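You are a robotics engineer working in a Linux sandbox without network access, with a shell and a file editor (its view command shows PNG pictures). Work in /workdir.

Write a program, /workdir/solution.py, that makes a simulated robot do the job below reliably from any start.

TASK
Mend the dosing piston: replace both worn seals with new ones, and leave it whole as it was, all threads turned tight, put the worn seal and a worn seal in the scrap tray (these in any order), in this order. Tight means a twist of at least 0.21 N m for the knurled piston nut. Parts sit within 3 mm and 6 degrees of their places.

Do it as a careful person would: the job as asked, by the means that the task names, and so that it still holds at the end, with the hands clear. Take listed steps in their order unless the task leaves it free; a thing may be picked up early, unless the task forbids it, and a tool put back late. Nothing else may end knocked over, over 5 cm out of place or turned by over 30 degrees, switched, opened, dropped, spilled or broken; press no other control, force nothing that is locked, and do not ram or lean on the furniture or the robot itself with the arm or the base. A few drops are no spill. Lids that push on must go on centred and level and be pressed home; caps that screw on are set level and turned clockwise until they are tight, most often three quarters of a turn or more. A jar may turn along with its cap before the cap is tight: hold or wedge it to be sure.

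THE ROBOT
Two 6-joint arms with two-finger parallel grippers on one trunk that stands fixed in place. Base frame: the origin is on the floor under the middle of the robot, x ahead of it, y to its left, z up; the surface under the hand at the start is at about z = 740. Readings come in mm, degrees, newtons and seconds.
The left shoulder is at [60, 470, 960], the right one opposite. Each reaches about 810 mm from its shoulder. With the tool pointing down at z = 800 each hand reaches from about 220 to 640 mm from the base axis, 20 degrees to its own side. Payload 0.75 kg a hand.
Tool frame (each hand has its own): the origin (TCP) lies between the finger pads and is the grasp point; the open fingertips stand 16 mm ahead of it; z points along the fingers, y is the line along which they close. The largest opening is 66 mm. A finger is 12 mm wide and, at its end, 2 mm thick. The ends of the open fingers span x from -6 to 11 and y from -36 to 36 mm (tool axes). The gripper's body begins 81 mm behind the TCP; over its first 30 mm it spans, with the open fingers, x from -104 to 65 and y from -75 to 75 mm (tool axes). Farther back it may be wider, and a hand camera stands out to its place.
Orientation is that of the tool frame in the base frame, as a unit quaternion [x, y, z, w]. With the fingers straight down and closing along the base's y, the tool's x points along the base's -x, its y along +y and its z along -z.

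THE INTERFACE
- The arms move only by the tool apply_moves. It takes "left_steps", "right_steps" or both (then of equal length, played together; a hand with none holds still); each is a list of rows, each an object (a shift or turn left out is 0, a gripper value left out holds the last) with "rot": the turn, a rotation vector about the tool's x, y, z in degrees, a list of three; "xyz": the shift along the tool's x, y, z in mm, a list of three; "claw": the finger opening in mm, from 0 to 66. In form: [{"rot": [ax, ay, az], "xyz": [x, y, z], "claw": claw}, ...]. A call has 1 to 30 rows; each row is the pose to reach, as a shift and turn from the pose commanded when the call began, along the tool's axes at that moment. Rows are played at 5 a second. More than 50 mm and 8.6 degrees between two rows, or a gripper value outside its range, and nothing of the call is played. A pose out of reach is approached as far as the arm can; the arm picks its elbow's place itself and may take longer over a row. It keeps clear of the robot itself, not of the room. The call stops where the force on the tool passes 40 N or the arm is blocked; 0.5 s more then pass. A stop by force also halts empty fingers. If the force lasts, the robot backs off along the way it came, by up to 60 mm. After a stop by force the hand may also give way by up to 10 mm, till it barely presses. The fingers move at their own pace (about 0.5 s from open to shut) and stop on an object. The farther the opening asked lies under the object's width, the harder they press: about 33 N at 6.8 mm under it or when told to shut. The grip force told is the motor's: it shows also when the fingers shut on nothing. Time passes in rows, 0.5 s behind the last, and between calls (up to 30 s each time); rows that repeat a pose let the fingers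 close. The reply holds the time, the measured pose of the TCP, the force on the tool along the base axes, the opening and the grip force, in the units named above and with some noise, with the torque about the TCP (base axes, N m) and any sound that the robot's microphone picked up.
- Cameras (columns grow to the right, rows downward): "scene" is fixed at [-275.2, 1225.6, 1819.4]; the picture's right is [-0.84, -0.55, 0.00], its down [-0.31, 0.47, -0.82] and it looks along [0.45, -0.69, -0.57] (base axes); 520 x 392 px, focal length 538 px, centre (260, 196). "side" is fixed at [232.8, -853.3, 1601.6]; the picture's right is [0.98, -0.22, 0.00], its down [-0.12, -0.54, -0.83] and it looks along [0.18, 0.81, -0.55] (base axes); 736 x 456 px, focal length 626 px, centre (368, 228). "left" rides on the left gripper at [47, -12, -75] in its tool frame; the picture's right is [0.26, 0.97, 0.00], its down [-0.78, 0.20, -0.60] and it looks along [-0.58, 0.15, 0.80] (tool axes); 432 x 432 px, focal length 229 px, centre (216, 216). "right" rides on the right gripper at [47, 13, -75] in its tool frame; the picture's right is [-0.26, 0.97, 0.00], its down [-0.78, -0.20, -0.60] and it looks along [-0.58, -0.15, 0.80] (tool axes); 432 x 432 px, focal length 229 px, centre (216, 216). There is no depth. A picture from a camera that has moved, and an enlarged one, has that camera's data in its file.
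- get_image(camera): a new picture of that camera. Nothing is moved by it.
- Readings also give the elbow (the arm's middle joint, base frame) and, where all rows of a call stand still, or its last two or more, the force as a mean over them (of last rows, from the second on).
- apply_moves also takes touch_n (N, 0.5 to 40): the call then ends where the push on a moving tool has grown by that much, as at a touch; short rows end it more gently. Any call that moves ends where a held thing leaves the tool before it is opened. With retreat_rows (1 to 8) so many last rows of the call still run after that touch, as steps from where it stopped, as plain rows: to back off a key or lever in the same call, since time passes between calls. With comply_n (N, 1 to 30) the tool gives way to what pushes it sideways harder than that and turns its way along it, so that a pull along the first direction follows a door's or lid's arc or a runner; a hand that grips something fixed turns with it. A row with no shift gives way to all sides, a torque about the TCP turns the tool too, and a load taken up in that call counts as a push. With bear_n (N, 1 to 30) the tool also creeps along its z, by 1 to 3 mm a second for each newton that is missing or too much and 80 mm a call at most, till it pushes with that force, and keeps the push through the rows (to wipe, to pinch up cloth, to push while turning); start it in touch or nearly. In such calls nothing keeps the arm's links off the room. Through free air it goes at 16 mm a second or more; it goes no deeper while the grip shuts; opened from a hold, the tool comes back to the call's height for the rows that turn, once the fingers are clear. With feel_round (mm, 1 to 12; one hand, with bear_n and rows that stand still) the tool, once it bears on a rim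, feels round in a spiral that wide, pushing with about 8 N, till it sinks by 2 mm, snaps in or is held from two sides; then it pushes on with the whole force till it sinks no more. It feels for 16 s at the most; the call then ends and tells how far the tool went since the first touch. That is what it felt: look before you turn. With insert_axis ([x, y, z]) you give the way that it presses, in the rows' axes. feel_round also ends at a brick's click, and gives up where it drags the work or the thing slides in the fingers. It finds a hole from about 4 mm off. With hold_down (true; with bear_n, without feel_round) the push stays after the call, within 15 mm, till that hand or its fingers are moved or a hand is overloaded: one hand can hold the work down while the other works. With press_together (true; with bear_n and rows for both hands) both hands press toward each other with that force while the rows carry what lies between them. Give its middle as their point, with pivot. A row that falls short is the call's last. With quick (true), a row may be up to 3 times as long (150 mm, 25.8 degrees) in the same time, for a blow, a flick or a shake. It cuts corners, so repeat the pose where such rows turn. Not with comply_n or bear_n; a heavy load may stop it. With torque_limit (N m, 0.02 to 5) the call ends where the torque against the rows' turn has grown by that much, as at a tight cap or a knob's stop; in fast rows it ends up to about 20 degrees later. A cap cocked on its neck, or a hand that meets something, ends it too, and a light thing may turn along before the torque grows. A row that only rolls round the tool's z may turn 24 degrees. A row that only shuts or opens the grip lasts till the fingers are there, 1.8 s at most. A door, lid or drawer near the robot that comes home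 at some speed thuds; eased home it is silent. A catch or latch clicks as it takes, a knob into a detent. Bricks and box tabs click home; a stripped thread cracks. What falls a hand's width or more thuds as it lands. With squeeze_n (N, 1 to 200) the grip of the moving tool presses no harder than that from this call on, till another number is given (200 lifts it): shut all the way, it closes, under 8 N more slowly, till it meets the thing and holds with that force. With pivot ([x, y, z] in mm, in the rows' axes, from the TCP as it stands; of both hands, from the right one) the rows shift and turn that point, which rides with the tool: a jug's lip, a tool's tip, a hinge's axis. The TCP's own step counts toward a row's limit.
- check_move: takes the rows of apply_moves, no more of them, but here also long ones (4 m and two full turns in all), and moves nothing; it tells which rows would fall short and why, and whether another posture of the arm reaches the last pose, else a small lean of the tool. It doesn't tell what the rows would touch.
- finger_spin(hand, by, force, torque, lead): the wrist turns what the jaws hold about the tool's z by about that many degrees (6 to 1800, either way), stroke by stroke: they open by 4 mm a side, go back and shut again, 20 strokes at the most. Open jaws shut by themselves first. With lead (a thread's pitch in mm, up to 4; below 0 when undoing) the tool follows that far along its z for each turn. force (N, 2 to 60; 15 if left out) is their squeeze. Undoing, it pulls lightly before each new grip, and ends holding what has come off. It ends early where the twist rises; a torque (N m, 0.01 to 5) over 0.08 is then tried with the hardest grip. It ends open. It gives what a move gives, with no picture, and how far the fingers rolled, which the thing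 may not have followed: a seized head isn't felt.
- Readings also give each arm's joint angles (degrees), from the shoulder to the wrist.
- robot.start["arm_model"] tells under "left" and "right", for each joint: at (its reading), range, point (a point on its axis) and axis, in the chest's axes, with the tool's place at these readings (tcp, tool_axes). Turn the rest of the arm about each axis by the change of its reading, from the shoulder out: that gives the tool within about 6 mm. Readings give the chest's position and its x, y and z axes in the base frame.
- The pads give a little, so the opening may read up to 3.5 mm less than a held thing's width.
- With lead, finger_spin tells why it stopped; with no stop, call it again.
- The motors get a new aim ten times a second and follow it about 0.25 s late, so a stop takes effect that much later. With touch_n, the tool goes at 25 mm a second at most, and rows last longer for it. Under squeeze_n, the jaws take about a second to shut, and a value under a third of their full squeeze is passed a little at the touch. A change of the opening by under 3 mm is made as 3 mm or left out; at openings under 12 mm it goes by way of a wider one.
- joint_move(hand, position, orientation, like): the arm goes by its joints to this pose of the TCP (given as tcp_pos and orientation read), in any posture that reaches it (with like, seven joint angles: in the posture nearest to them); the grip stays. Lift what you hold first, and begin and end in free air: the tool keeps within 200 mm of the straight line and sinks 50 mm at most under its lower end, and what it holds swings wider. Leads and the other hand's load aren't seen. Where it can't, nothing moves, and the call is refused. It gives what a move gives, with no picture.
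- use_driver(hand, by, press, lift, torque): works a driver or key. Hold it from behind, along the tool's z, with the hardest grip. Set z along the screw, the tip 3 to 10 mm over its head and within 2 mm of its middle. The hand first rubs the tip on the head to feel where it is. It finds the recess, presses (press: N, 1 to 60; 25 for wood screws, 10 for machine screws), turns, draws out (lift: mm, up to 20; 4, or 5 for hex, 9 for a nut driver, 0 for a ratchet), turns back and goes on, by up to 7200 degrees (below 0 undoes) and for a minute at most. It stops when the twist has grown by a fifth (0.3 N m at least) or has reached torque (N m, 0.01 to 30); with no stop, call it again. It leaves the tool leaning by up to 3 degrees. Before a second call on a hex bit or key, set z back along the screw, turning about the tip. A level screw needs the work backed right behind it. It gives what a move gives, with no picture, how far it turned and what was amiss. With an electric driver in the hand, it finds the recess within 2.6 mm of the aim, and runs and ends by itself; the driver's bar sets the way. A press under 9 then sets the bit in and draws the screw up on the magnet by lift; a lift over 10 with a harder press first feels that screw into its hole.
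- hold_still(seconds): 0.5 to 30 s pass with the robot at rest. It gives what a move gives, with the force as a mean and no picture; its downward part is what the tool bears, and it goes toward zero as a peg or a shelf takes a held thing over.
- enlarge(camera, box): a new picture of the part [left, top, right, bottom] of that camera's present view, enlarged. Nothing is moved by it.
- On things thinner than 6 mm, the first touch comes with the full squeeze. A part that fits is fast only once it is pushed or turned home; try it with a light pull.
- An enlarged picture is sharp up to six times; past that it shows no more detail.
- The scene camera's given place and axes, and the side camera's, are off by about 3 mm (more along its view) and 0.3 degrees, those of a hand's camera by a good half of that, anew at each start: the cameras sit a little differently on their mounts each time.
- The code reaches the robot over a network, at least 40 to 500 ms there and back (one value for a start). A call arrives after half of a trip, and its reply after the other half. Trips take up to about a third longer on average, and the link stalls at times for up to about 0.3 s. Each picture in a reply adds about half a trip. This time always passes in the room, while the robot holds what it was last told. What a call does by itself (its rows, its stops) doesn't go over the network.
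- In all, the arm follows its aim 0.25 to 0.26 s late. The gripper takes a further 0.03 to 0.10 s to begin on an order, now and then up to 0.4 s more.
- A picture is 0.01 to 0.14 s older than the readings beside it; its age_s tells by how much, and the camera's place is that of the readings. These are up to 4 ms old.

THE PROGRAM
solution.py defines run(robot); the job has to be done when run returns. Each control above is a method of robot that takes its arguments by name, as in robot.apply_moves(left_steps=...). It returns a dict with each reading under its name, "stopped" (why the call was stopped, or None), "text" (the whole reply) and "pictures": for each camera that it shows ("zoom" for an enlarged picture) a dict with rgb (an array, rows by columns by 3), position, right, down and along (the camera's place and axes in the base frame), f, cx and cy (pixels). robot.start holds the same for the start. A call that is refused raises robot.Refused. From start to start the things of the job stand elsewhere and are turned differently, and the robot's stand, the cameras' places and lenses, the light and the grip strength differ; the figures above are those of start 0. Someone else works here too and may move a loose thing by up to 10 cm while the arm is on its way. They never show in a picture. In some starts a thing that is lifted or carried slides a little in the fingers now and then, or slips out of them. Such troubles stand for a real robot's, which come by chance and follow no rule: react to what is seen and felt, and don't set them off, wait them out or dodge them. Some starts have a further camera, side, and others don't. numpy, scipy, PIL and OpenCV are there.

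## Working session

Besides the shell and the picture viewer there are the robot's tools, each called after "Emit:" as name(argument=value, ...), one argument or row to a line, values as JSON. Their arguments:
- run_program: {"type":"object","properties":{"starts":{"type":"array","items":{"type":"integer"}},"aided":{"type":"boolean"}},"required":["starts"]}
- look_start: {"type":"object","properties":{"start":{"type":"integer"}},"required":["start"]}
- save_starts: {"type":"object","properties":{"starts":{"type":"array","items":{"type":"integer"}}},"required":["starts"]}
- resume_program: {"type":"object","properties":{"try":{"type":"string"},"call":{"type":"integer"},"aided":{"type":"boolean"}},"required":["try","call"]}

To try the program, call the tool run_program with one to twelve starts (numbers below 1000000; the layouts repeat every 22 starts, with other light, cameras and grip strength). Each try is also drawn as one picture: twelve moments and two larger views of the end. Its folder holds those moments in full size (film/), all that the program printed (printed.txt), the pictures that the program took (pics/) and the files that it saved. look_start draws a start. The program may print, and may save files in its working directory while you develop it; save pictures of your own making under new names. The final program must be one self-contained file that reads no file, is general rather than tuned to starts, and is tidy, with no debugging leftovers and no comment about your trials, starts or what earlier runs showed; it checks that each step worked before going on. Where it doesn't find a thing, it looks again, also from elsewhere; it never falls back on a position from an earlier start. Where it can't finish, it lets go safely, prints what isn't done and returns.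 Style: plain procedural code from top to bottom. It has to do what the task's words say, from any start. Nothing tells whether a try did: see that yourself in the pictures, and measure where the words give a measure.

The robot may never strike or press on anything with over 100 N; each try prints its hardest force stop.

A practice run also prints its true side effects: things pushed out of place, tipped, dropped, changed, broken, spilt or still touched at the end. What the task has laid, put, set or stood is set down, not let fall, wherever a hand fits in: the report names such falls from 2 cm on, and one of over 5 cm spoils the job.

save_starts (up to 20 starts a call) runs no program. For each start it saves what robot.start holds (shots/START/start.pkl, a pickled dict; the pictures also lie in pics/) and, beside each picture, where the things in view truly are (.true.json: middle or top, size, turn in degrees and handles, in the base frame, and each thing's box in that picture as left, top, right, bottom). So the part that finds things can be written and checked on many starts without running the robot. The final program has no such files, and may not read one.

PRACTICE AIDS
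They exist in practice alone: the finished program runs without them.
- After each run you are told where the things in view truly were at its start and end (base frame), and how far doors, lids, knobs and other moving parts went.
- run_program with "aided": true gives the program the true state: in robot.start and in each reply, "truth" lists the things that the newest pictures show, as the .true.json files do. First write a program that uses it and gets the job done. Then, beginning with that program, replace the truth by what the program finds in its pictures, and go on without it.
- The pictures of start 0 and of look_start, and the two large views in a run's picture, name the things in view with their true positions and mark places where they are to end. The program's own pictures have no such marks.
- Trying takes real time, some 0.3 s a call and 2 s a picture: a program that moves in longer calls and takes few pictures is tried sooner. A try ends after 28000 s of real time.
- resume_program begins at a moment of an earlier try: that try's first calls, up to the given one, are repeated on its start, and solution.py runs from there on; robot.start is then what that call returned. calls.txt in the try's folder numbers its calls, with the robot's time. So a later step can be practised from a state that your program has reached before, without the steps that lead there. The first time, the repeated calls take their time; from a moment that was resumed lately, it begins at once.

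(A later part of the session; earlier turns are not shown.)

```bash
cd /workdir && wc -l src/*.py && cat src/a_base.py src/b_fit.py
```

```text
  280 src/a_base.py
  151 src/b_fit.py
  184 src/c_look.py
  176 src/d_spot.py
  169 src/e_plan.py
  155 src/f_move.py
  413 src/g_task.py
   34 src/z_debug.py
 1562 total
"""Mends the dosing piston.

The nut is undone and the parts are parked on the table, the stack is built up again with the two new seals,
the nut is turned tight and the worn seals are laid in the scrap tray.

The arms' readings are off by some millimetres and degrees, so every place is measured with the hand's own
camera just before it is used, by fitting the outline of the thing to the picture. Units: mm, degrees, N.
"""
import functools

import cv2
import numpy as np
from scipy.spatial.transform import Rotation

UP = np.array([0., 0., 1.])
TABLE = 740.

# The arms. Joints: waist, shoulder, elbow, forearm roll, wrist pitch, wrist roll.
SHOULDER = {'left': np.array([60., 470., 960.]), 'right': np.array([60., -470., 960.])}
UPPER_ARM, FOREARM, HAND, BEND = 305.9, 299.9, 199.9, 11.24
JOINT_MIN = np.array([-120, -60, 34, -100, 12, -171])
JOINT_MAX = np.array([120, 69, 160, 100, 122, 171])
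FRICTION = np.array([.28, .75, .45, .1, .1, .28])       # how far a moving joint trails its aim
WIDEST = 66.

S = {}      # all that is known of the robot and the work


class Trouble(Exception):
    """A step that could not be done."""


# ---------------------------------------------------------------- geometry and kinematics

def turn(vector):
    return Rotation.from_rotvec(vector, degrees=True).as_matrix()


def turn_vector(R):
    return Rotation.from_matrix(R).as_rotvec(degrees=True)


def length(v):
    return np.linalg.norm(v, axis=-1)


def tilt_to(axis):
    """The shortest turn that takes the vertical to this axis."""
    side = np.cross(UP, axis)
    return turn(side / (length(side) + 1e-12) * np.degrees(np.arctan2(length(side), axis[2])))


def tilt_angle(R):
    return np.degrees(np.arccos(np.clip(R[2, 2], -1, 1)))


def arm_axes(hand, p):
    """Outward, sideways and up, for an arm that reaches toward p."""
    out = p - SHOULDER[hand]
    return turn([0, 0, np.degrees(np.arctan2(out[1], out[0]))])


def upright(hand, p, yaw=0.):
    """Fingers down, turned by yaw from the arm's plane."""
    return arm_axes(hand, p) @ turn([0, 0, yaw]) @ turn([0, 180, 0])


def forward(hand, q):
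    swing = turn([0, 0, q[0]])
    upper, fore = swing @ turn([0, q[1] + BEND, 0]), swing @ turn([0, q[1] + q[2], 0])
    R = fore @ Rotation.from_euler('ZYZ', q[3:], degrees=True).as_matrix()
    return SHOULDER[hand] + UPPER_ARM * upper[:, 2] + FOREARM * fore[:, 2] + HAND * R[:, 2], R


def inverse(hand, p, R, margin=0.):
    """The joint angles for a pose of the tool, or None where it is out of reach."""
    wrist = p - HAND * R[:, 2] - SHOULDER[hand]
    cosine = (wrist @ wrist - UPPER_ARM ** 2 - FOREARM ** 2) / (2 * UPPER_ARM * FOREARM)
    if abs(cosine) >= 1:
        return None
    bend = np.arccos(cosine)
    upper = np.arctan2(length(wrist[:2]), wrist[2]) - np.arctan2(FOREARM * np.sin(bend), UPPER_ARM + FOREARM * cosine)
    swing, upper, bend = np.degrees([np.arctan2(wrist[1], wrist[0]), upper, bend])
    M = (turn([0, 0, swing]) @ turn([0, upper + bend, 0])).T @ R
    q = np.r_[swing, upper - BEND, bend + BEND,
              np.degrees([np.arctan2(M[1, 2], M[0, 2]), np.arccos(np.clip(M[2, 2], -1, 1)), np.arctan2(M[2, 1], -M[2, 0])])]
    room = margin * np.array([1, .3, 1, 1, 1, 1])
    return q if (q >= JOINT_MIN + room).all() and (q <= JOINT_MAX - room).all() else None


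def levelling(hand, p):
    """The turn from the tool's orientation as it is read to the true one, as last measured by the camera."""
    axes = arm_axes(hand, p)
    return axes @ S['tilt'][hand] @ axes.T


def posture(hand, p, R, margin=0.):
    return inverse(hand, p - S['shift'][hand], levelling(hand, p).T @ R, margin)


def within_reach(hand, p, R, about=None, margin=1.):
    """This pose, leaning outward about a point no more than it takes to reach it."""
    about, side = p if about is None else about, arm_axes(hand, p)[:, 1]
    for lean in np.arange(0, 60, .5):
        tried = about + turn(side * -lean) @ (p - about), turn(side * -lean) @ R
        if posture(hand, *tried, margin) is not None:
            return tried
    raise Trouble('a place is out of reach')


def between(hand, q0, q1, fractions):
    """Joint angles along the way from one posture to another, with the tool on a straight line."""
    p0, p1 = forward(hand, q0)[0], forward(hand, q1)[0]
    path = []
    for t in fractions:
        plain = q0 + t * (q1 - q0)
        q = inverse(hand, p0 + t * (p1 - p0), forward(hand, plain)[1])
        path.append(plain if q is None or abs(q[5] - plain[5]) > 90 else q)
    return path


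def sag(q):
    """How far the arm's weight pulls each joint off its aim."""
    upper, fore, hand = np.sin(np.radians([q[1] + BEND, q[1] + q[2], q[1] + q[2] + q[4]])) * [UPPER_ARM, FOREARM, HAND]
    return np.array([0, (upper + .8 * fore + .2 * hand) / 360, (fore + .3 * hand) / 460, 0, hand / 670, 0])


# ---------------------------------------------------------------- moving

def call(control, **arguments):
    try:
        reply = getattr(S['robot'], control)(**arguments)
    except S['robot'].Refused as refusal:
        raise Trouble('a call was refused (%s)' % refusal)
    record(control, arguments, reply)  #D
    if 'clock' in reply:
        S['reading'] = reply
    return reply


def joint_signs(hand):
    side = -1 if hand == 'left' else 1
    return np.array([side, 1, 1, side, 1, side])


def joints(hand):
    return np.delete(S['reading'][hand + '_joint angles'], 2) * joint_signs(hand)


def tool(hand):
    reading = S['reading']
    return np.array(reading[hand + '_tcp_pos'], float), Rotation.from_quat(reading[hand + '_orientation']).as_matrix()


def pose(hand):
    """The tool's pose as it is read, corrected by what the camera has measured."""
    p, R = tool(hand)
    return p + S['shift'][hand], levelling(hand, p) @ R


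def opening(hand):
    return S['reading'][hand + '_gripper_width']


def jump(hand, q):
    """Goes to a posture through free air. After it, the motors' aim is known exactly."""
    aim = q - sag(q)
    p, R = forward(hand, aim)
    call('joint_move', hand=hand, position=p.tolist(), orientation=Rotation.from_matrix(R).as_quat().tolist(),
         like=np.insert(aim * joint_signs(hand), 2, 0).tolist())
    S['aim'][hand], S['adrift'][hand] = aim, False


def send(hand, rows, aim, claw, options):
    """Plays rows that end at this aim. Tells whether all of them were played."""
    if claw is not None:
        rows = [dict(row, claw=float(claw)) for row in rows]
    reply = call('apply_moves', **{hand + '_steps': rows}, **options)
    whole = not reply['stopped'] and 'out of reach' not in reply['text']
    if whole:
        S['aim'][hand] = aim
    else:
        note('STOPPED', reply['stopped'], [t for t in reply['text'].split('\n') if 'out of reach' in t])  #D
        S['aim'][hand], S['adrift'][hand] = joints(hand) - sag(aim) * .6, True
    if S['held'] and opening(hand) < S['held']['width'] - 8:
        kind, S['held'] = S['held']['kind'], None
        raise Trouble('the %s slipped out of the fingers' % kind)
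    return whole


def play(hand, aims, claw=None, **options):
    """Plays a list of joint aims as rows."""
    steps, aims = zip([S['aim'][hand]] + aims, aims), []
    for q0, q1 in steps:
        (p0, R0), (p1, R1) = forward(hand, q0), forward(hand, q1)
        aims += list(np.linspace(q0, q1, int(max(length(p1 - p0) / 46, length(turn_vector(R0.T @ R1)) / 8.2)) + 2)[1:])
    for first in range(0, len(aims), 30):
        p0, R0 = forward(hand, S['aim'][hand])
        some = aims[first:first + 30]
        rows = [{'xyz': ((p - p0) @ R0).tolist(), 'rot': turn_vector(R0.T @ R).tolist()} for p, R in (forward(hand, q) for q in some)]
        if not send(hand, rows, some[-1], claw, options):
            return False
    return True


def roll(hand, angle, claw=None, step=23.5, **options):
    """Rolls the wrist alone to this joint angle."""
    by = angle - S['aim'][hand][5]
    rows = [{'rot': [0, 0, a]} for a in np.linspace(0, by, int(abs(by) / step) + 2)[1:].tolist()]
    return send(hand, rows, np.r_[S['aim'][hand][:5], angle], claw, options)


def learn_bias(hand, heading, trust=1.):
    """After a move through free air: notes how far each motor's aim is off, by the joints that have moved and those that stuck."""
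    q, slack, bias = joints(hand), .8 * FRICTION, S['bias'][hand]
    lead = S['aim'][hand] - q + sag(q)
    S['bias'][hand] = bias + trust * (np.where(heading, lead - heading * slack, np.clip(bias, lead - slack, lead + slack)) - bias)


def glide(hand, p, R, claw=None, last=1.5, fastest=32.):
    """Moves the tool along a straight line, slowing down toward its end, with sag and friction allowed for."""
    q0, q1 = joints(hand), posture(hand, p, R)
    if q1 is None:
        raise Trouble('a pose is out of reach')
    way = max(length(p - pose(hand)[0]), 4.5 * length(q1[3:] - q0[3:]), 4.5 * length(turn_vector(R @ pose(hand)[1].T)), .1)
    left, step = [0.], last
    while left[-1] + step < way * .97:
        left.append(left[-1] + step)
        step = min(fastest, 2 * step)
    aims, heading, mark = [], np.zeros(6), q0
    for q in between(hand, q0, q1, 1 - np.array(left[::-1]) / way):
        moved = np.abs(q - mark) > .08
        heading, mark = np.where(moved, np.sign(q - mark), heading), np.where(moved, q, mark)
        aims.append(q - sag(q) + heading * FRICTION)
    done = play(hand, aims, claw)
    S['bias'][hand] = np.zeros(6)
    if length(pose(hand)[0] - p) < 5:
        learn_bias(hand, heading)
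    note_move(hand, p, q1, heading, last)  #D
    return done


def nudge_aim(hand, shift, lift=0.):
    """The aim for a shift of a few millimetres. The wrist, which hardly sticks, makes the level part; the shoulder makes any rise."""
    q, step, used = joints(hand), np.zeros(6), [3, 4, 1][:len(shift)]
    rates = np.array([forward(hand, q + .1 * unit)[0] - forward(hand, q)[0] for unit in np.eye(6)[used]]) * 10
    step[used] = np.linalg.solve(rates.T[:len(shift)], shift)
    aim = q + step - sag(q) + S['bias'][hand] + np.tanh(step / .05) * .8 * FRICTION
    aim[1] += lift and lift / rates[2, 2]
    return aim


def settle(hand, p, within, within_height):
    """Trims the tool's place, and tells whether it is about there."""
    for attempt in range(14):
        miss, q, ease = p - pose(hand)[0], joints(hand), 1 + max(0, attempt - 5) / 8
        level, high = length(miss[:2]) < within * ease, abs(miss[2]) < within_height * ease
        if level and high:
            break
        play(hand, [nudge_aim(hand, miss[:2] if high else miss)])
        learn_bias(hand, np.sign(joints(hand) - q) * (np.abs(joints(hand) - q) > .15), .5)
    note('   settled', attempt, pose(hand)[0] - p)  #D
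    return length(pose(hand)[0] - p) < 2 + within_height


def creep(hand, by, firmest=8):
    """Moves the tool straight up or down in small steps, with a light force that grows where it sticks. Tells how far it went."""
    start, way, extra, gone = pose(hand)[0], np.sign(by), 0., 0.
    while (by - gone) * way > 1.5 and extra < firmest:
        play(hand, [nudge_aim(hand, np.r_[(start - pose(hand)[0])[:2], np.clip(by - gone, -3, 3)], extra * way)])
        step = (pose(hand)[0] - start)[2] - gone
        gone, extra = gone + step, extra + 2 if step * way < .8 else max(0, extra - (step * way > 2.5))
    note('   crept', by, pose(hand)[0] - start, extra, S['reading'][hand + '_contact_force'][2])  #D
    return gone


def relax(hand, claw=None, rows=1, **options):
    """Takes all push out of the arm where it stands."""
    q = joints(hand)
    return play(hand, [q - sag(q)] * rows, claw, **options)


# ---------------------------------------------------------------- fitting outlines to pictures

def project(picture, points):
    d = np.asarray(points, float) - picture['position']
    depth = np.maximum(d @ picture['along'], 1.)
    return np.stack([picture['cx'] - .5 + picture['f'] * (d @ picture['right']) / depth,
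                     picture['cy'] - .5 + picture['f'] * (d @ picture['down']) / depth], -1)


def inside(picture, pixels, border=3):
    return (pixels > border).all(-1) & (pixels < np.array(picture['rgb'].shape[1::-1]) - border - 1).all(-1)


def sample(image, pixels):
    pixels = pixels.astype(np.float32)
    return cv2.remap(image, pixels[..., 0], pixels[..., 1], cv2.INTER_LINEAR, borderMode=cv2.BORDER_REPLICATE)


def log_image(picture, blur=.8):
    return cv2.GaussianBlur(np.log(picture['rgb'].astype(np.float32) + 25), (0, 0), blur)


def colour_dot(a, b):
    """Product of two colour differences, in which hue counts for more than brightness."""
    grey = a.mean(-1) * b.mean(-1)
    return grey + 3 * ((a * b).sum(-1) - 3 * grey)


def edge_field(image, blur):
    """For each pixel, the doubled direction of the edge there, with a length near 1 on clear edges."""
    gx, gy = cv2.Sobel(image, -1, 1, 0) * blur / 8, cv2.Sobel(image, -1, 0, 1) * blur / 8
    xx, xy, yy = colour_dot(gx, gx), colour_dot(gx, gy), colour_dot(gy, gy)
    return np.dstack([xx - yy, 2 * xy]) / (xx + yy + .03 ** 2)[..., None]


def circle(radius, z, outward=0., upward=0.):
    """Edge points, each with its direction. A rounded edge is given by its core and the way from there to the middle of its arc."""
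    a = np.linspace(0, 2 * np.pi, int(max(36, 3.5 * radius)), endpoint=False)
    rays = np.c_[np.cos(a), np.sin(a), 0 * a]
    return np.c_[radius * rays + z * UP, np.cross(UP, rays), outward * rays + upward * UP]


def line(start, end, step=2.5):
    way = np.subtract(end, start)
    count = int(length(way) / step) + 1
    return np.c_[start + np.outer(np.arange(count) + .5, way) / count, np.tile(way / length(way), (count, 1)), np.zeros((count, 3))]


def hidden(points, eye, shape):
    """Which points the shape's own rings and boxes hide from the eye."""
    sight = eye - points
    sight = np.where(np.abs(sight) < 1e-9, 1e-9, sight)
    covered = np.zeros(len(points), bool)
    for outer, inner, low, high in shape.get('rings', ()):
        first, last = np.sort(np.clip((np.array([[low], [high]]) - points[:, 2]) / sight[:, 2], 0, 1), 0)
        nearest = np.clip(-(points[:, :2] * sight[:, :2]).sum(1) / (sight[:, :2] ** 2).sum(1), first, last)
        radii = length(points[:, :2] + np.array([first, last, nearest])[..., None] * sight[:, :2])
        covered |= (last > first + 1e-4) & (radii[2] < outer - .05) & (radii[:2].max(0) > inner + .05)
    for low, high in shape.get('boxes', ()):
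        a, b = (np.add(low, .05) - points) / sight, (np.subtract(high, .05) - points) / sight
        covered |= np.maximum(np.minimum(a, b).max(1), 0) < np.minimum(np.maximum(a, b).min(1), 1)
    return covered


def in_sight(picture, points):
    """Which points lie within the picture and are not behind the hand or what it holds."""
    pixels = project(picture, points)
    seen = inside(picture, pixels)
    if 'mask' in picture:
        column, row = pixels[seen].round().astype(int).T
        seen[seen] = picture['mask'][row, column] == 0
    return seen


def visible_edges(picture, shape, place, R):
    """The edge points that the picture can show, with their pixels and the normals of the edges there."""
    eye, (points, ways, bulges) = (picture['position'] - place) @ R, np.split(shape['edges'], 3, 1)
    grazing = np.cross(ways, eye - points)
    grazing /= length(grazing)[:, None] + 1e-9
    facing, radii = (grazing * bulges).sum(1), length(bulges)
    points = points + grazing * (np.sign(facing) * radii)[:, None]
    seen = (np.abs(facing) >= .7 * radii) & ~hidden(points, eye, shape) & in_sight(picture, points @ R.T + place)
    points, ways = points[seen], ways[seen]
    pixels = project(picture, points @ R.T + place)
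    along = project(picture, (points + .1 * ways) @ R.T + place) - pixels
    return points, pixels, np.c_[along[:, 1], -along[:, 0]] / (length(along)[:, None] + 1e-9)


def nearest_edges(image, pixels, normals, reach):
    """Looks across each edge point for the picture's own edge. Gives its offset and how clear it is."""
    steps = np.arange(-reach - 1, reach + 1.01, .5)
    across = pixels[:, None] + steps[:, None] * normals[:, None]
    profile = sum(sample(image, across + k * normals[:, None, ::-1] * [-1, 1]) for k in range(-2, 3)) / 5
    change = profile[:, 2:] - profile[:, :-2]
    slope, steps = np.sqrt(np.maximum(colour_dot(change, change), 0)), steps[1:-1]
    peaks = np.zeros_like(slope)
    peaks[:, 1:-1] = slope[:, 1:-1] * (slope[:, 1:-1] >= slope[:, 2:]) * (slope[:, 1:-1] > slope[:, :-2])
    best = np.argmax(peaks / (peaks + .12) * np.exp(-.5 * (steps / (.6 * reach)) ** 2), 1).clip(1, len(steps) - 2)
    rows = np.arange(len(best))
    before, top, after = (slope[rows, best + k] for k in (-1, 0, 1))
    offset = steps[best] + .25 * np.clip((before - after) / np.minimum(before - 2 * top + after, -1e-6), -1, 1)
    return offset, peaks[rows, best] ** 2 / (peaks[rows, best] ** 2 + .035 ** 2)


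def rough_poses(picture, shape, place, R, spread):
    """Tries many poses round a guess, ever more finely, and gives the few whose outline fits best."""
    points, _, normals = visible_edges(picture, shape, place, R)
    if len(points) < 12:
        return []
    every = len(points) // 150 + 1
    points, (nx, ny) = points[::every], normals[::every].T
    scale = picture['f'] / ((place - picture['position']) @ picture['along'])
    dice, changes = np.random.default_rng(0), np.zeros((1, 6))
    for share, blur, keep in ((1, max(.8, max(spread[:3]) / 12), 60), (.3, .6, 30), (.12, .35, 15), (.05, .2, 4)):
        blur = max(1., blur * scale)
        changes = np.vstack([changes, dice.choice(changes, 3000) + dice.uniform(-share, share, (3000, 6)) * spread])
        tried = points @ (turn(changes[:, 3:]) @ R).transpose(0, 2, 1) + place + changes[:, None, :3]
        field = sample(edge_field(log_image(picture, blur), blur), project(picture, tried))
        changes = changes[np.argsort(-(field[..., 0] * (nx ** 2 - ny ** 2) + field[..., 1] * 2 * nx * ny).mean(1))[:keep]]
    return [(place + change[:3], turn(change[3:]) @ R) for change in changes]


def fit(picture, shape, guess, guess_R, spread):
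    """The pose of a shape in a picture, and the share of its edges found there.

    spread tells how far the pose may be from the guess: three shifts and three turns."""
    spread, image, best = np.array(spread, float), log_image(picture), (guess, guess_R, 0.)
    stiffness = 1 / (spread / 2 + 1e-3) ** 2
    for place, R in rough_poses(picture, shape, guess, guess_R, spread):
        for reach in (4, 3, 2.5, 2.5):
            points, pixels, normals = visible_edges(picture, shape, place, R)
            if len(points) < 12:
                break
            offset, clear = nearest_edges(image, pixels, normals, reach)
            found = pixels + offset[:, None] * normals
            for _ in range(4):
                arms = points @ R.T
                pixels = project(picture, arms + place)
                miss = ((found - pixels) * normals).sum(1)
                rates = np.stack([((project(picture, arms + place + .01 * unit) - pixels) * normals).sum(1) * 100 for unit in np.eye(3)], 1)
                rates = np.c_[rates, np.radians(np.cross(arms, rates))]
                weighted = rates.T * clear / (1 + (miss / (.22 * reach)) ** 2) / 4
                change = np.linalg.solve(weighted @ rates + np.diag(stiffness),
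                                         weighted @ miss + np.r_[guess - place, turn_vector(guess_R @ R.T)] * stiffness)
                place, R = place + change[:3], turn(change[3:]) @ R
        else:
            best = max(best, (place, R, float(np.mean(clear * np.exp(-.5 * miss ** 2)))), key=lambda result: result[2])
    note_fit(picture, shape, guess, guess_R, spread, best)  #D
    return best
```

```bash
cd /workdir && cat src/c_look.py src/d_spot.py
```

```text
# ---------------------------------------------------------------- the shapes, and measuring them

# Outer radius, bore radius and height.
PARTS = {'new seal': (25, 12.3, 11), 'worn seal': (25, 12.5, 11), 'guide ring': (24.5, 12.4, 16),
         'follower plate': (23, 5.4, 11), 'nut': (15, 5.3, 16)}
FILLET, CHAMFER = 1.4, .6
WORN_STACK = ['worn seal', 'guide ring', 'worn seal', 'follower plate', 'nut']
NEW_STACK = ['new seal', 'guide ring', 'new seal', 'follower plate', 'nut']
FLANGE = 75.                        # the height of the piston's flange over the table; the others count from the flange
SEATS = (0, 11, 27, 38, 49, 65)
SLEEVE, STUD = 37.2, 61.4
TRAY_HALF, TRAY_RIM, TRAY_FLOOR = np.array([70., 50.]), 28., 4.
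PITCH, STROKE = 1.5, 150            # the nut's thread, and how far the wrist rolls to either side
TIGHT, TIGHT_ENOUGH = .35, .28      # N m: the twist that is aimed at, and the least if the fingers slip before it
FREE = 2.5                          # a part that follows a light pull this far is free
ROUNDS = 12                         # how often the job is taken up again after a trouble
GOOD = .42                          # the share of an outline that has to be found


def turned_shape(circles, rings):
    return {'circles': circles, 'rings': rings, 'edges': np.vstack([circle(*c) for c in circles])}


def part_shape(kind, z=0.):
    """A part with its base at this height. A seal's edges are rounded, the others' are chamfered."""
    outer, bore, height = PARTS[kind]
    if 'seal' in kind:
        circles = [(radius - out * FILLET, z + height / 2 + up * (height / 2 - FILLET), out * FILLET * .707, up * FILLET * .707)
                   for radius, out in ((outer, 1), (bore, -1)) for up in (-1, 1)]
        insets = [(0, FILLET), (.32 * FILLET, .32 * FILLET), (FILLET, 0)]
    else:
        insets = [(0, CHAMFER), (CHAMFER, 0)]
        circles = [(radius, z + h) for radius in (outer, bore) for h in (CHAMFER, height - CHAMFER)]
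        circles += [(outer - CHAMFER, z + height), (bore + CHAMFER, z + height)]
    return turned_shape(circles, [(outer - r, bore + r, z + h, z + height - h) for r, h in insets])


def stack():
    return NEW_STACK if S['stripped'] else WORN_STACK


def piston_shape(count, nut_gap=0.):
    """The piston with this many parts on it."""
    circles = [(23, 0), (23, -8), (12, 33.3), (10.5, SLEEVE), (4.9, 59.8), (4.15, STUD)]
    rings = [(23, 0, -8, 0)] + [(radius, 0, 0, z) for radius, z in circles[2:]]
    for kind, seat in zip(NEW_STACK[:count], SEATS):
        part = part_shape(kind, seat + nut_gap * (kind == 'nut'))
        circles, rings = circles + part['circles'], rings + part['rings']
    return turned_shape(circles, rings)


def tray_shape():
    (x, y), z = TRAY_HALF, TRAY_RIM - 1.5
    return {'edges': np.vstack([line(*ends) for side in (-1, 1) for ends in (([10 - x, side * y, z], [x - 10, side * y, z]),
                                                                            ([side * x, 10 - y, z], [side * x, y - 10, z]))])}


def finger_corners(width, side):
    """The corners of one finger in the tool's frame, from its tip backward."""
    return np.array([[x, side * (width / 2 + y), z]
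                     for z, xs, ys in ((14.7, (-1.2, 8.9), (-.1, .4)), (-16.3, (-12, 14.6), (2.8, 15.6)), (-55, (-29, 29), (4, 26)))
                     for x in xs for y in ys])


def fingertip_shape(hand):
    edges = []
    for side in (-1, 1):
        corners = finger_corners(opening(hand), side)
        pairs = [(0, 2), (0, 4), (3, 7)] + [(2, 6)] * ((side == 1) == (hand == 'left'))
        edges += [line(corners[a], corners[b]) for a, b in pairs]
    return {'edges': np.vstack(edges)}


def placed(picture, p, R):
    """The picture with its camera shifted and turned."""
    return dict(picture, position=p + R @ picture['position'], **{axis: R @ picture[axis] for axis in ('right', 'down', 'along')})


def masked(picture, points):
    """The picture with the convex outline of these points marked as hidden."""
    mask = picture.get('mask', np.zeros(picture['rgb'].shape[:2], np.uint8)).copy()
    hull = cv2.convexHull(project(picture, points).clip(-9999, 9999).round().astype(np.int32))
    cv2.fillConvexPoly(mask, hull, 1)
    cv2.polylines(mask, [hull], True, 1, 5)
    return dict(picture, mask=mask)


def snapshot(hand, point=None, half=45.):
    """A picture of the hand's camera, enlarged round a point if one is given. Its camera is in the tool's frame."""
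    camera = S['camera'][hand]
    if point is None:
        picture = call('get_image', camera=hand)['pictures'][hand]
    else:
        view, size = placed(camera, *pose(hand)), camera['rgb'].shape[0]
        radius = np.clip(half * view['f'] / max((point - view['position']) @ view['along'], 1), size / 12, size / 2)
        centre = np.clip(project(view, point), radius, size - radius)
        picture = call('enlarge', camera=hand, box=np.r_[centre - radius, centre + radius].round().astype(int).tolist())['pictures']['zoom']
    picture['n'] = len(LOG)  #D
    return dict(picture, **{key: camera[key] for key in ('position', 'right', 'down', 'along')})


def look(hand, point=None, half=45.):
    """The same in the room's frame, with the fingers masked."""
    picture = snapshot(hand, point, half)
    for side in (-1, 1):
        corners = finger_corners(opening(hand), side)
        picture = masked(masked(picture, corners[:8]), corners[4:])
    return placed(picture, *pose(hand))


def align_camera(hand):
    """Corrects the camera's place on the hand by where it sees the fingertips."""
    found = []
    for width in (34, 50, WIDEST):
        relax(hand, width, 3)
        p, R = pose(hand)
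        shift, _, quality = fit(snapshot(hand, p + R @ [0, 0, 3], 50), fingertip_shape(hand), np.zeros(3), np.eye(3), [5, 5, 5, .4, .4, .4])
        note('  fingers', opening(hand), shift, quality)  #D
        found += [shift] * (quality > .6)
    if found:
        S['camera'][hand]['position'] -= np.median(found, 0)
    S['aligned'].add(hand)


def measure(hand, picture, shape, guess, spread, doubt=4.):
    """The place of a thing that stands level, or None. The tilt that it seems to have is the hand's, and is noted."""
    place, R, quality = fit(picture, shape, guess, np.eye(3), [spread] * 2 + [min(spread, 10)] + [doubt] * 2 + [0])
    if quality < GOOD or tilt_angle(R) > doubt + 2:
        note('  measure failed', place - guess, turn_vector(R)[:2], quality)  #D
        return None
    p, back = pose(hand)[0], tilt_to(R[:, 2]).T
    axes = arm_axes(hand, p)
    S['tilt'][hand] = axes.T @ back @ axes @ S['tilt'][hand]
    note('  measure', p + back @ (place - p) - guess, turn_vector(R)[:2], quality, turn_vector(S['tilt'][hand]))  #D
    return p + back @ (place - p)


def measure_held(hand, picture):
    """Finds how the part lies in the fingers. Gives the picture with the part masked."""
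    held, (p, R) = S['held'], pose(hand)
    shape, (middle, axis) = part_shape(held['kind']), held['grip']
    for spread in ([4, 4, 4, 8, 8, 0], [10, 10, 10, 25, 25, 0]):
        place, tilt, quality = fit(picture, shape, p + R @ middle, tilt_to(R @ axis), spread)
        note('  held', (place - p) @ R, (place - p) @ R - middle, np.degrees(tilt[:, 2] @ R)[:2], quality)  #D
        if quality > GOOD:
            held['grip'] = ((place - p) @ R, tilt[:, 2] @ R)
            return masked(picture, shape['edges'][:, :3] @ tilt.T + place)
    raise Trouble('the %s is not seen in the fingers' % held['kind'])


def without_held(hand, picture):
    """The picture with the held part masked, and a margin round it."""
    if not S['held']:
        return picture
    (p, R), (middle, axis), (outer, _, height) = pose(hand), S['held']['grip'], PARTS[S['held']['kind']]
    outline = np.vstack([circle(outer + 2, z)[:, :3] for z in (-2, height + 2)])
    return masked(picture, outline @ tilt_to(R @ axis).T + p + R @ middle)


def see_part(hand, part, spread):
    place = measure(hand, look(hand, part['place'] + UP * 8, 35 + spread), part_shape(part['kind']), part['place'], spread)
    if place is None:
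        raise Trouble('the %s is not where it was' % part['kind'])
    part['place'] = place


def askew_in(picture, kind, middle, spread, tilts):
    """The best fit of a part that is tilted by about one of these angles, any way round: its middle, its axis and the quality."""
    shape = part_shape(kind, -PARTS[kind][2] / 2)
    fits = [fit(picture, shape, middle, turn([0, 0, angle]) @ turn([tilt, 0, 0]), [spread, spread, 6, 12, 12, 12])
            for tilt in tilts for angle in range(0, 180 if tilt == 90 else 360, 20 if tilt == 90 else 40)]
    fits = [(place, R[:, 2], quality * (tilt_angle(R) > min(tilts) - 12)) for place, R, quality in fits]
    return max(fits, key=lambda found: found[2])


def stack_in(picture):
    """How many parts the picture shows on the piston, and how far the nut stands above its seat."""
    states = [(count, 0.) for count in range(6)] + [(5, gap) for gap in (2., 4., 6., 8., 10.)]
    spread = [5, 5, 4, 4, 4, 0]
    qualities = [fit(picture, piston_shape(*state), S['piston'], np.eye(3), spread)[2] for state in states]
    note('  stack', np.array(qualities))  #D
    return states[np.argmax(qualities)] if max(qualities) > GOOD else (S['count'], S['gap'])


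# ---------------------------------------------------------------- spotting things in wide pictures

CELL, MAP_HALF = 2., 330.       # the map of the table round the piston


def grid_points(centre, half, step, z):
    """Points over a square of the table. Rows run along x, columns along y."""
    line_of = np.arange(-half, half + .1, step)
    return np.stack(np.meshgrid(centre[0] + line_of, centre[1] + line_of, [z], indexing='ij'), -1)[:, :, 0]


def peaks(points, score, count, apart):
    """The best few points that lie apart from each other, each with its score."""
    found, score = [], score.copy()
    while len(found) < count and score.max(initial=0) > 0:
        found.append((score.max(), points[score.argmax()]))
        score[length(points - found[-1][1]) < apart] = 0
    return found


def piston_candidates(picture):
    """Places where the picture shows the piston's colours in their order: block, seal, ring, seal, plate and nut."""
    teal, brown, white, steel, brass = (60, 85, 85), (115, 75, 50), (200, 198, 190), (165, 165, 165), (175, 145, 70)
    bands = [(25, -68, 0, teal), (25, -56, 0, teal), (25, -44, 0, teal), (25, 5.5, 0, brown), (24.5, 19, 0, white), (25, 32.5, 0, brown),
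             (19, 49, 1, steel), (15, 57, 0, brass), (10, 65, 1, brass)]
    a = np.radians(np.arange(0, 360, 36))
    rays = np.c_[np.cos(a), np.sin(a), 0 * a]
    spots = np.vstack([radius * rays + z * UP for radius, z, _, _ in bands])
    normals = np.vstack([rays * (1 - flat) + UP * flat for _, _, flat, _ in bands])
    colours = np.log(np.repeat([band[3] for band in bands], len(a), 0) + 25.)
    places = grid_points([450, 0], 480, 4, TABLE + FLANGE).reshape(-1, 3)
    places = places[(places[:, 0] > 220) & (places[:, 0] < 720) & in_sight(picture, places)]
    if not len(places):
        return []
    sight = picture['position'] - places
    weights = np.maximum(sight / length(sight)[:, None] @ normals.T - .15, 0)
    weights /= weights.sum(1, keepdims=True)
    seen = sample(log_image(picture), project(picture, places[:, None] + spots))
    seen, model = (c - (c * weights[..., None]).sum(1, keepdims=True) for c in (seen, colours[None]))
    both, seen, model = ((colour_dot(c, d) * weights).sum(1) for c, d in ((seen, model), (seen, seen), (model, model)))
    return peaks(places, 2 * both / (seen + model), 3, 60)


def has_colour(rgb, kind):
    red, green, blue = np.moveaxis(rgb.astype(float) + 8, -1, 0)
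    if kind == 'new seal':
        return blue > 1.3 * red
    if kind == 'worn seal':
        return (red > 1.25 * green) & (red < 2 * green)
    if kind == 'tray':
        return red > 1.45 * green + .5 * np.abs(green - blue)
    if kind == 'nut':
        return ((green > 1.25 * blue) | (green > 200)) & (red < 1.5 * green)
    return (blue > .78 * red) & (blue < 1.3 * red)


def flat_lie(kind):
    """For a part that lies flat: the edges that show from above, and points of its top."""
    outer, bore, height = PARTS[kind]
    return np.vstack([circle(outer, height - 1)[::2], circle(bore, height - 1)[::2]]), circle((outer + bore) / 2, height)[::3]


def edge_lie(kind, heading):
    """The same for a part that stands on its edge."""
    (outer, _, height), R = PARTS[kind], turn([0, 0, heading]) @ turn([90, 0, 0])
    rims, tread = np.vstack([circle(outer, z) for z in (-height / 2, height / 2)]), circle(outer, 0)
    return [np.c_[points[:, :3] @ R.T + outer * UP, points[:, 3:6] @ R.T] for points in (rims[rims[:, 1] > 0], tread[tread[:, 1] > outer / 2])]


def ring_scores(picture, kind, places, lie=None):
    """How well a part at each of these places would fit the picture."""
    (outline, top), field = lie or flat_lie(kind), edge_field(log_image(picture, 1.2), 1.2)
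    score, seen = np.zeros(len(places)), np.flatnonzero(in_sight(picture, places + UP * top[0, 2]))
    for first in range(0, len(seen), 20000):
        some = seen[first:first + 20000]
        some = some[has_colour(sample(picture['rgb'], project(picture, places[some, None] + top[:, :3])), kind).mean(1) > .6]
        if len(some):
            pixels = project(picture, places[some, None] + outline[:, :3])
            along = project(picture, places[some, None] + outline[:, :3] + outline[:, 3:6]) - pixels
            (tx, ty), edges = np.moveaxis(along / length(along)[..., None], -1, 0), sample(field, pixels)
            score[some] = (edges[..., 0] * (ty ** 2 - tx ** 2) - edges[..., 1] * 2 * tx * ty).mean(1)
    return score


def map_cells(height=0.):
    return grid_points(S['piston'], MAP_HALF, CELL, S['piston'][2] - FLANGE + height)


def top_views(pictures, cells):
    """The colour of each cell in each picture, and whether the picture shows it."""
    colours = [sample(cv2.GaussianBlur(picture['rgb'], (0, 0), .7), project(picture, cells)) for picture in pictures]
    seen = [in_sight(picture, cells) & (length(cells - picture['position']) < 1.6 * (picture['position'][2] - TABLE)) for picture in pictures]
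    return np.array(colours), np.array(seen)


def table_cells(pictures):
    """The cells that show bare table, by the commonest colour round the piston, and those that show white paper."""
    cells = map_cells()
    colours, seen = top_views(pictures, cells)
    near, logs = seen & (length(cells[..., :2] - S['piston'][:2]) < 150), np.log(colours + 25.)
    if not near.any():
        raise Trouble('the table is not seen')
    light, hue = logs.mean(-1), logs - logs.mean(-1, keepdims=True)
    light, hue = light - np.median(light[near]), hue - np.median(hue[near], 0)
    bare = (seen & (length(hue) < .11) & (light > -.6)).any(0).astype(np.uint8)
    bare = cv2.morphologyEx(cv2.medianBlur(bare, 3), cv2.MORPH_OPEN, np.ones((5, 5), np.uint8))
    _, patches, sizes, _ = cv2.connectedComponentsWithStats(bare)
    bare = (bare > 0) & (sizes[patches, cv2.CC_STAT_AREA] > 800)
    return bare, ~bare & (seen & (hue[..., 0] - hue[..., 1] > -.17) & (hue[..., 2] > .08) & (light > -.3)).any(0)


def leaflet_in(bare, paper):
    """The foot of the leaflet behind the piston: its middle, its axes and half its width."""
    border = map_cells()[paper & (cv2.dilate(bare.astype(np.uint8), np.ones((5, 5), np.uint8)) > 0)] - S['piston']
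    best = (0, S['piston'] + [MAP_HALF, 0, 0], np.eye(3), MAP_HALF)
    for angle in range(-65, 66):
        axes = turn([0, 0, angle])
        back, sideways = (border @ axes[:, :2]).T
        for depth in range(70, 260, 3):
            along = sideways[np.abs(back - depth) < 3.5]
            if len(along) > max(best[0], 60):
                low, high = min(along.min(), -150), max(along.max(), 120)
                best = (len(along), S['piston'] + axes @ [depth - 2, (low + high) / 2, 0], axes, (high - low) / 2 + 15)
    note('  leaflet', best[0], best[1] - S['piston'], turn_vector(best[2])[2], best[3])  #D
    return best[1:]


def tray_in(pictures):
    """The middle and the axes of the red tray, or None."""
    cells = map_cells(TRAY_RIM - 3)
    colours, seen = top_views(pictures, cells)
    votes = (np.where(has_colour(colours, 'tray'), 1, -.7) * seen).sum(0) / np.maximum(seen.sum(0), 1)
    patch, best = grid_points([0, 0], 90, CELL, 0), (.4, None)
    for angle in range(0, 180, 2):
        axes = turn([0, 0, angle])
        shape = (np.abs(patch @ axes[:, :2]) < TRAY_HALF).all(-1)
        cover = cv2.filter2D(votes.astype(np.float32), -1, (shape / shape.sum()).astype(np.float32), borderType=cv2.BORDER_CONSTANT)
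        if cover.max() > best[0]:
            best = (cover.max(), (cells[cover > cover.max() - .003].mean(0) - UP * (TRAY_RIM - 3), axes))
    note('  tray', best[0], best[1] and best[1][0], best[1] and turn_vector(best[1][1])[2])  #D
    return best[1]


def in_tray(places):
    centre, axes = S['tray']
    return (np.abs((places - centre) @ axes[:, :2]) < TRAY_HALF - 18).all(-1)


def parts_in(pictures, bare, kinds):
    """These parts, as far as the pictures show them on the table or in the tray."""
    places, off_table = map_cells().reshape(-1, 3), cv2.distanceTransform((~bare).astype(np.uint8), cv2.DIST_L2, 5).ravel() * CELL
    off_table[in_tray(places)], places[in_tray(places), 2] = 0, places[0, 2] + TRAY_FLOOR
    likely = (off_table < 55) & (length(places[:, :2] - S['piston'][:2]) > 38)
    places, off_table, parts, kinds = places[likely], off_table[likely], [], list(kinds)
    scores = {kind: np.max([ring_scores(picture, kind, places) for picture in pictures], 0) - .2 * (off_table > PARTS[kind][0] + 8)
              for kind in set(kinds)}
    while kinds and max(scores[kind].max() for kind in kinds) > .5:
        kind = max(kinds, key=lambda kind: scores[kind].max())
        parts.append({'kind': kind, 'place': places[scores[kind].argmax()], 'quality': scores[kind].max()})
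        note('  spotted', *parts[-1].values())  #D
        kinds.remove(kind)
        for score in scores.values():
            score[length(places - parts[-1]['place']) < 22] = 0
    return parts


def free_spots(bare):
    """Spots of the table, and how far each is from anything but the loose parts."""
    cells = map_cells()
    for part in S['loose']:
        if not in_tray(part['place']):
            bare = bare | (length(cells[..., :2] - part['place'][:2]) < PARTS[part['kind']][0] + 12)
    room = cv2.distanceTransform(np.pad(bare, 1).astype(np.uint8), cv2.DIST_L2, 5)[1:-1, 1:-1] * CELL
    return cells[::3, ::3].reshape(-1, 3), room[::3, ::3].ravel()
```

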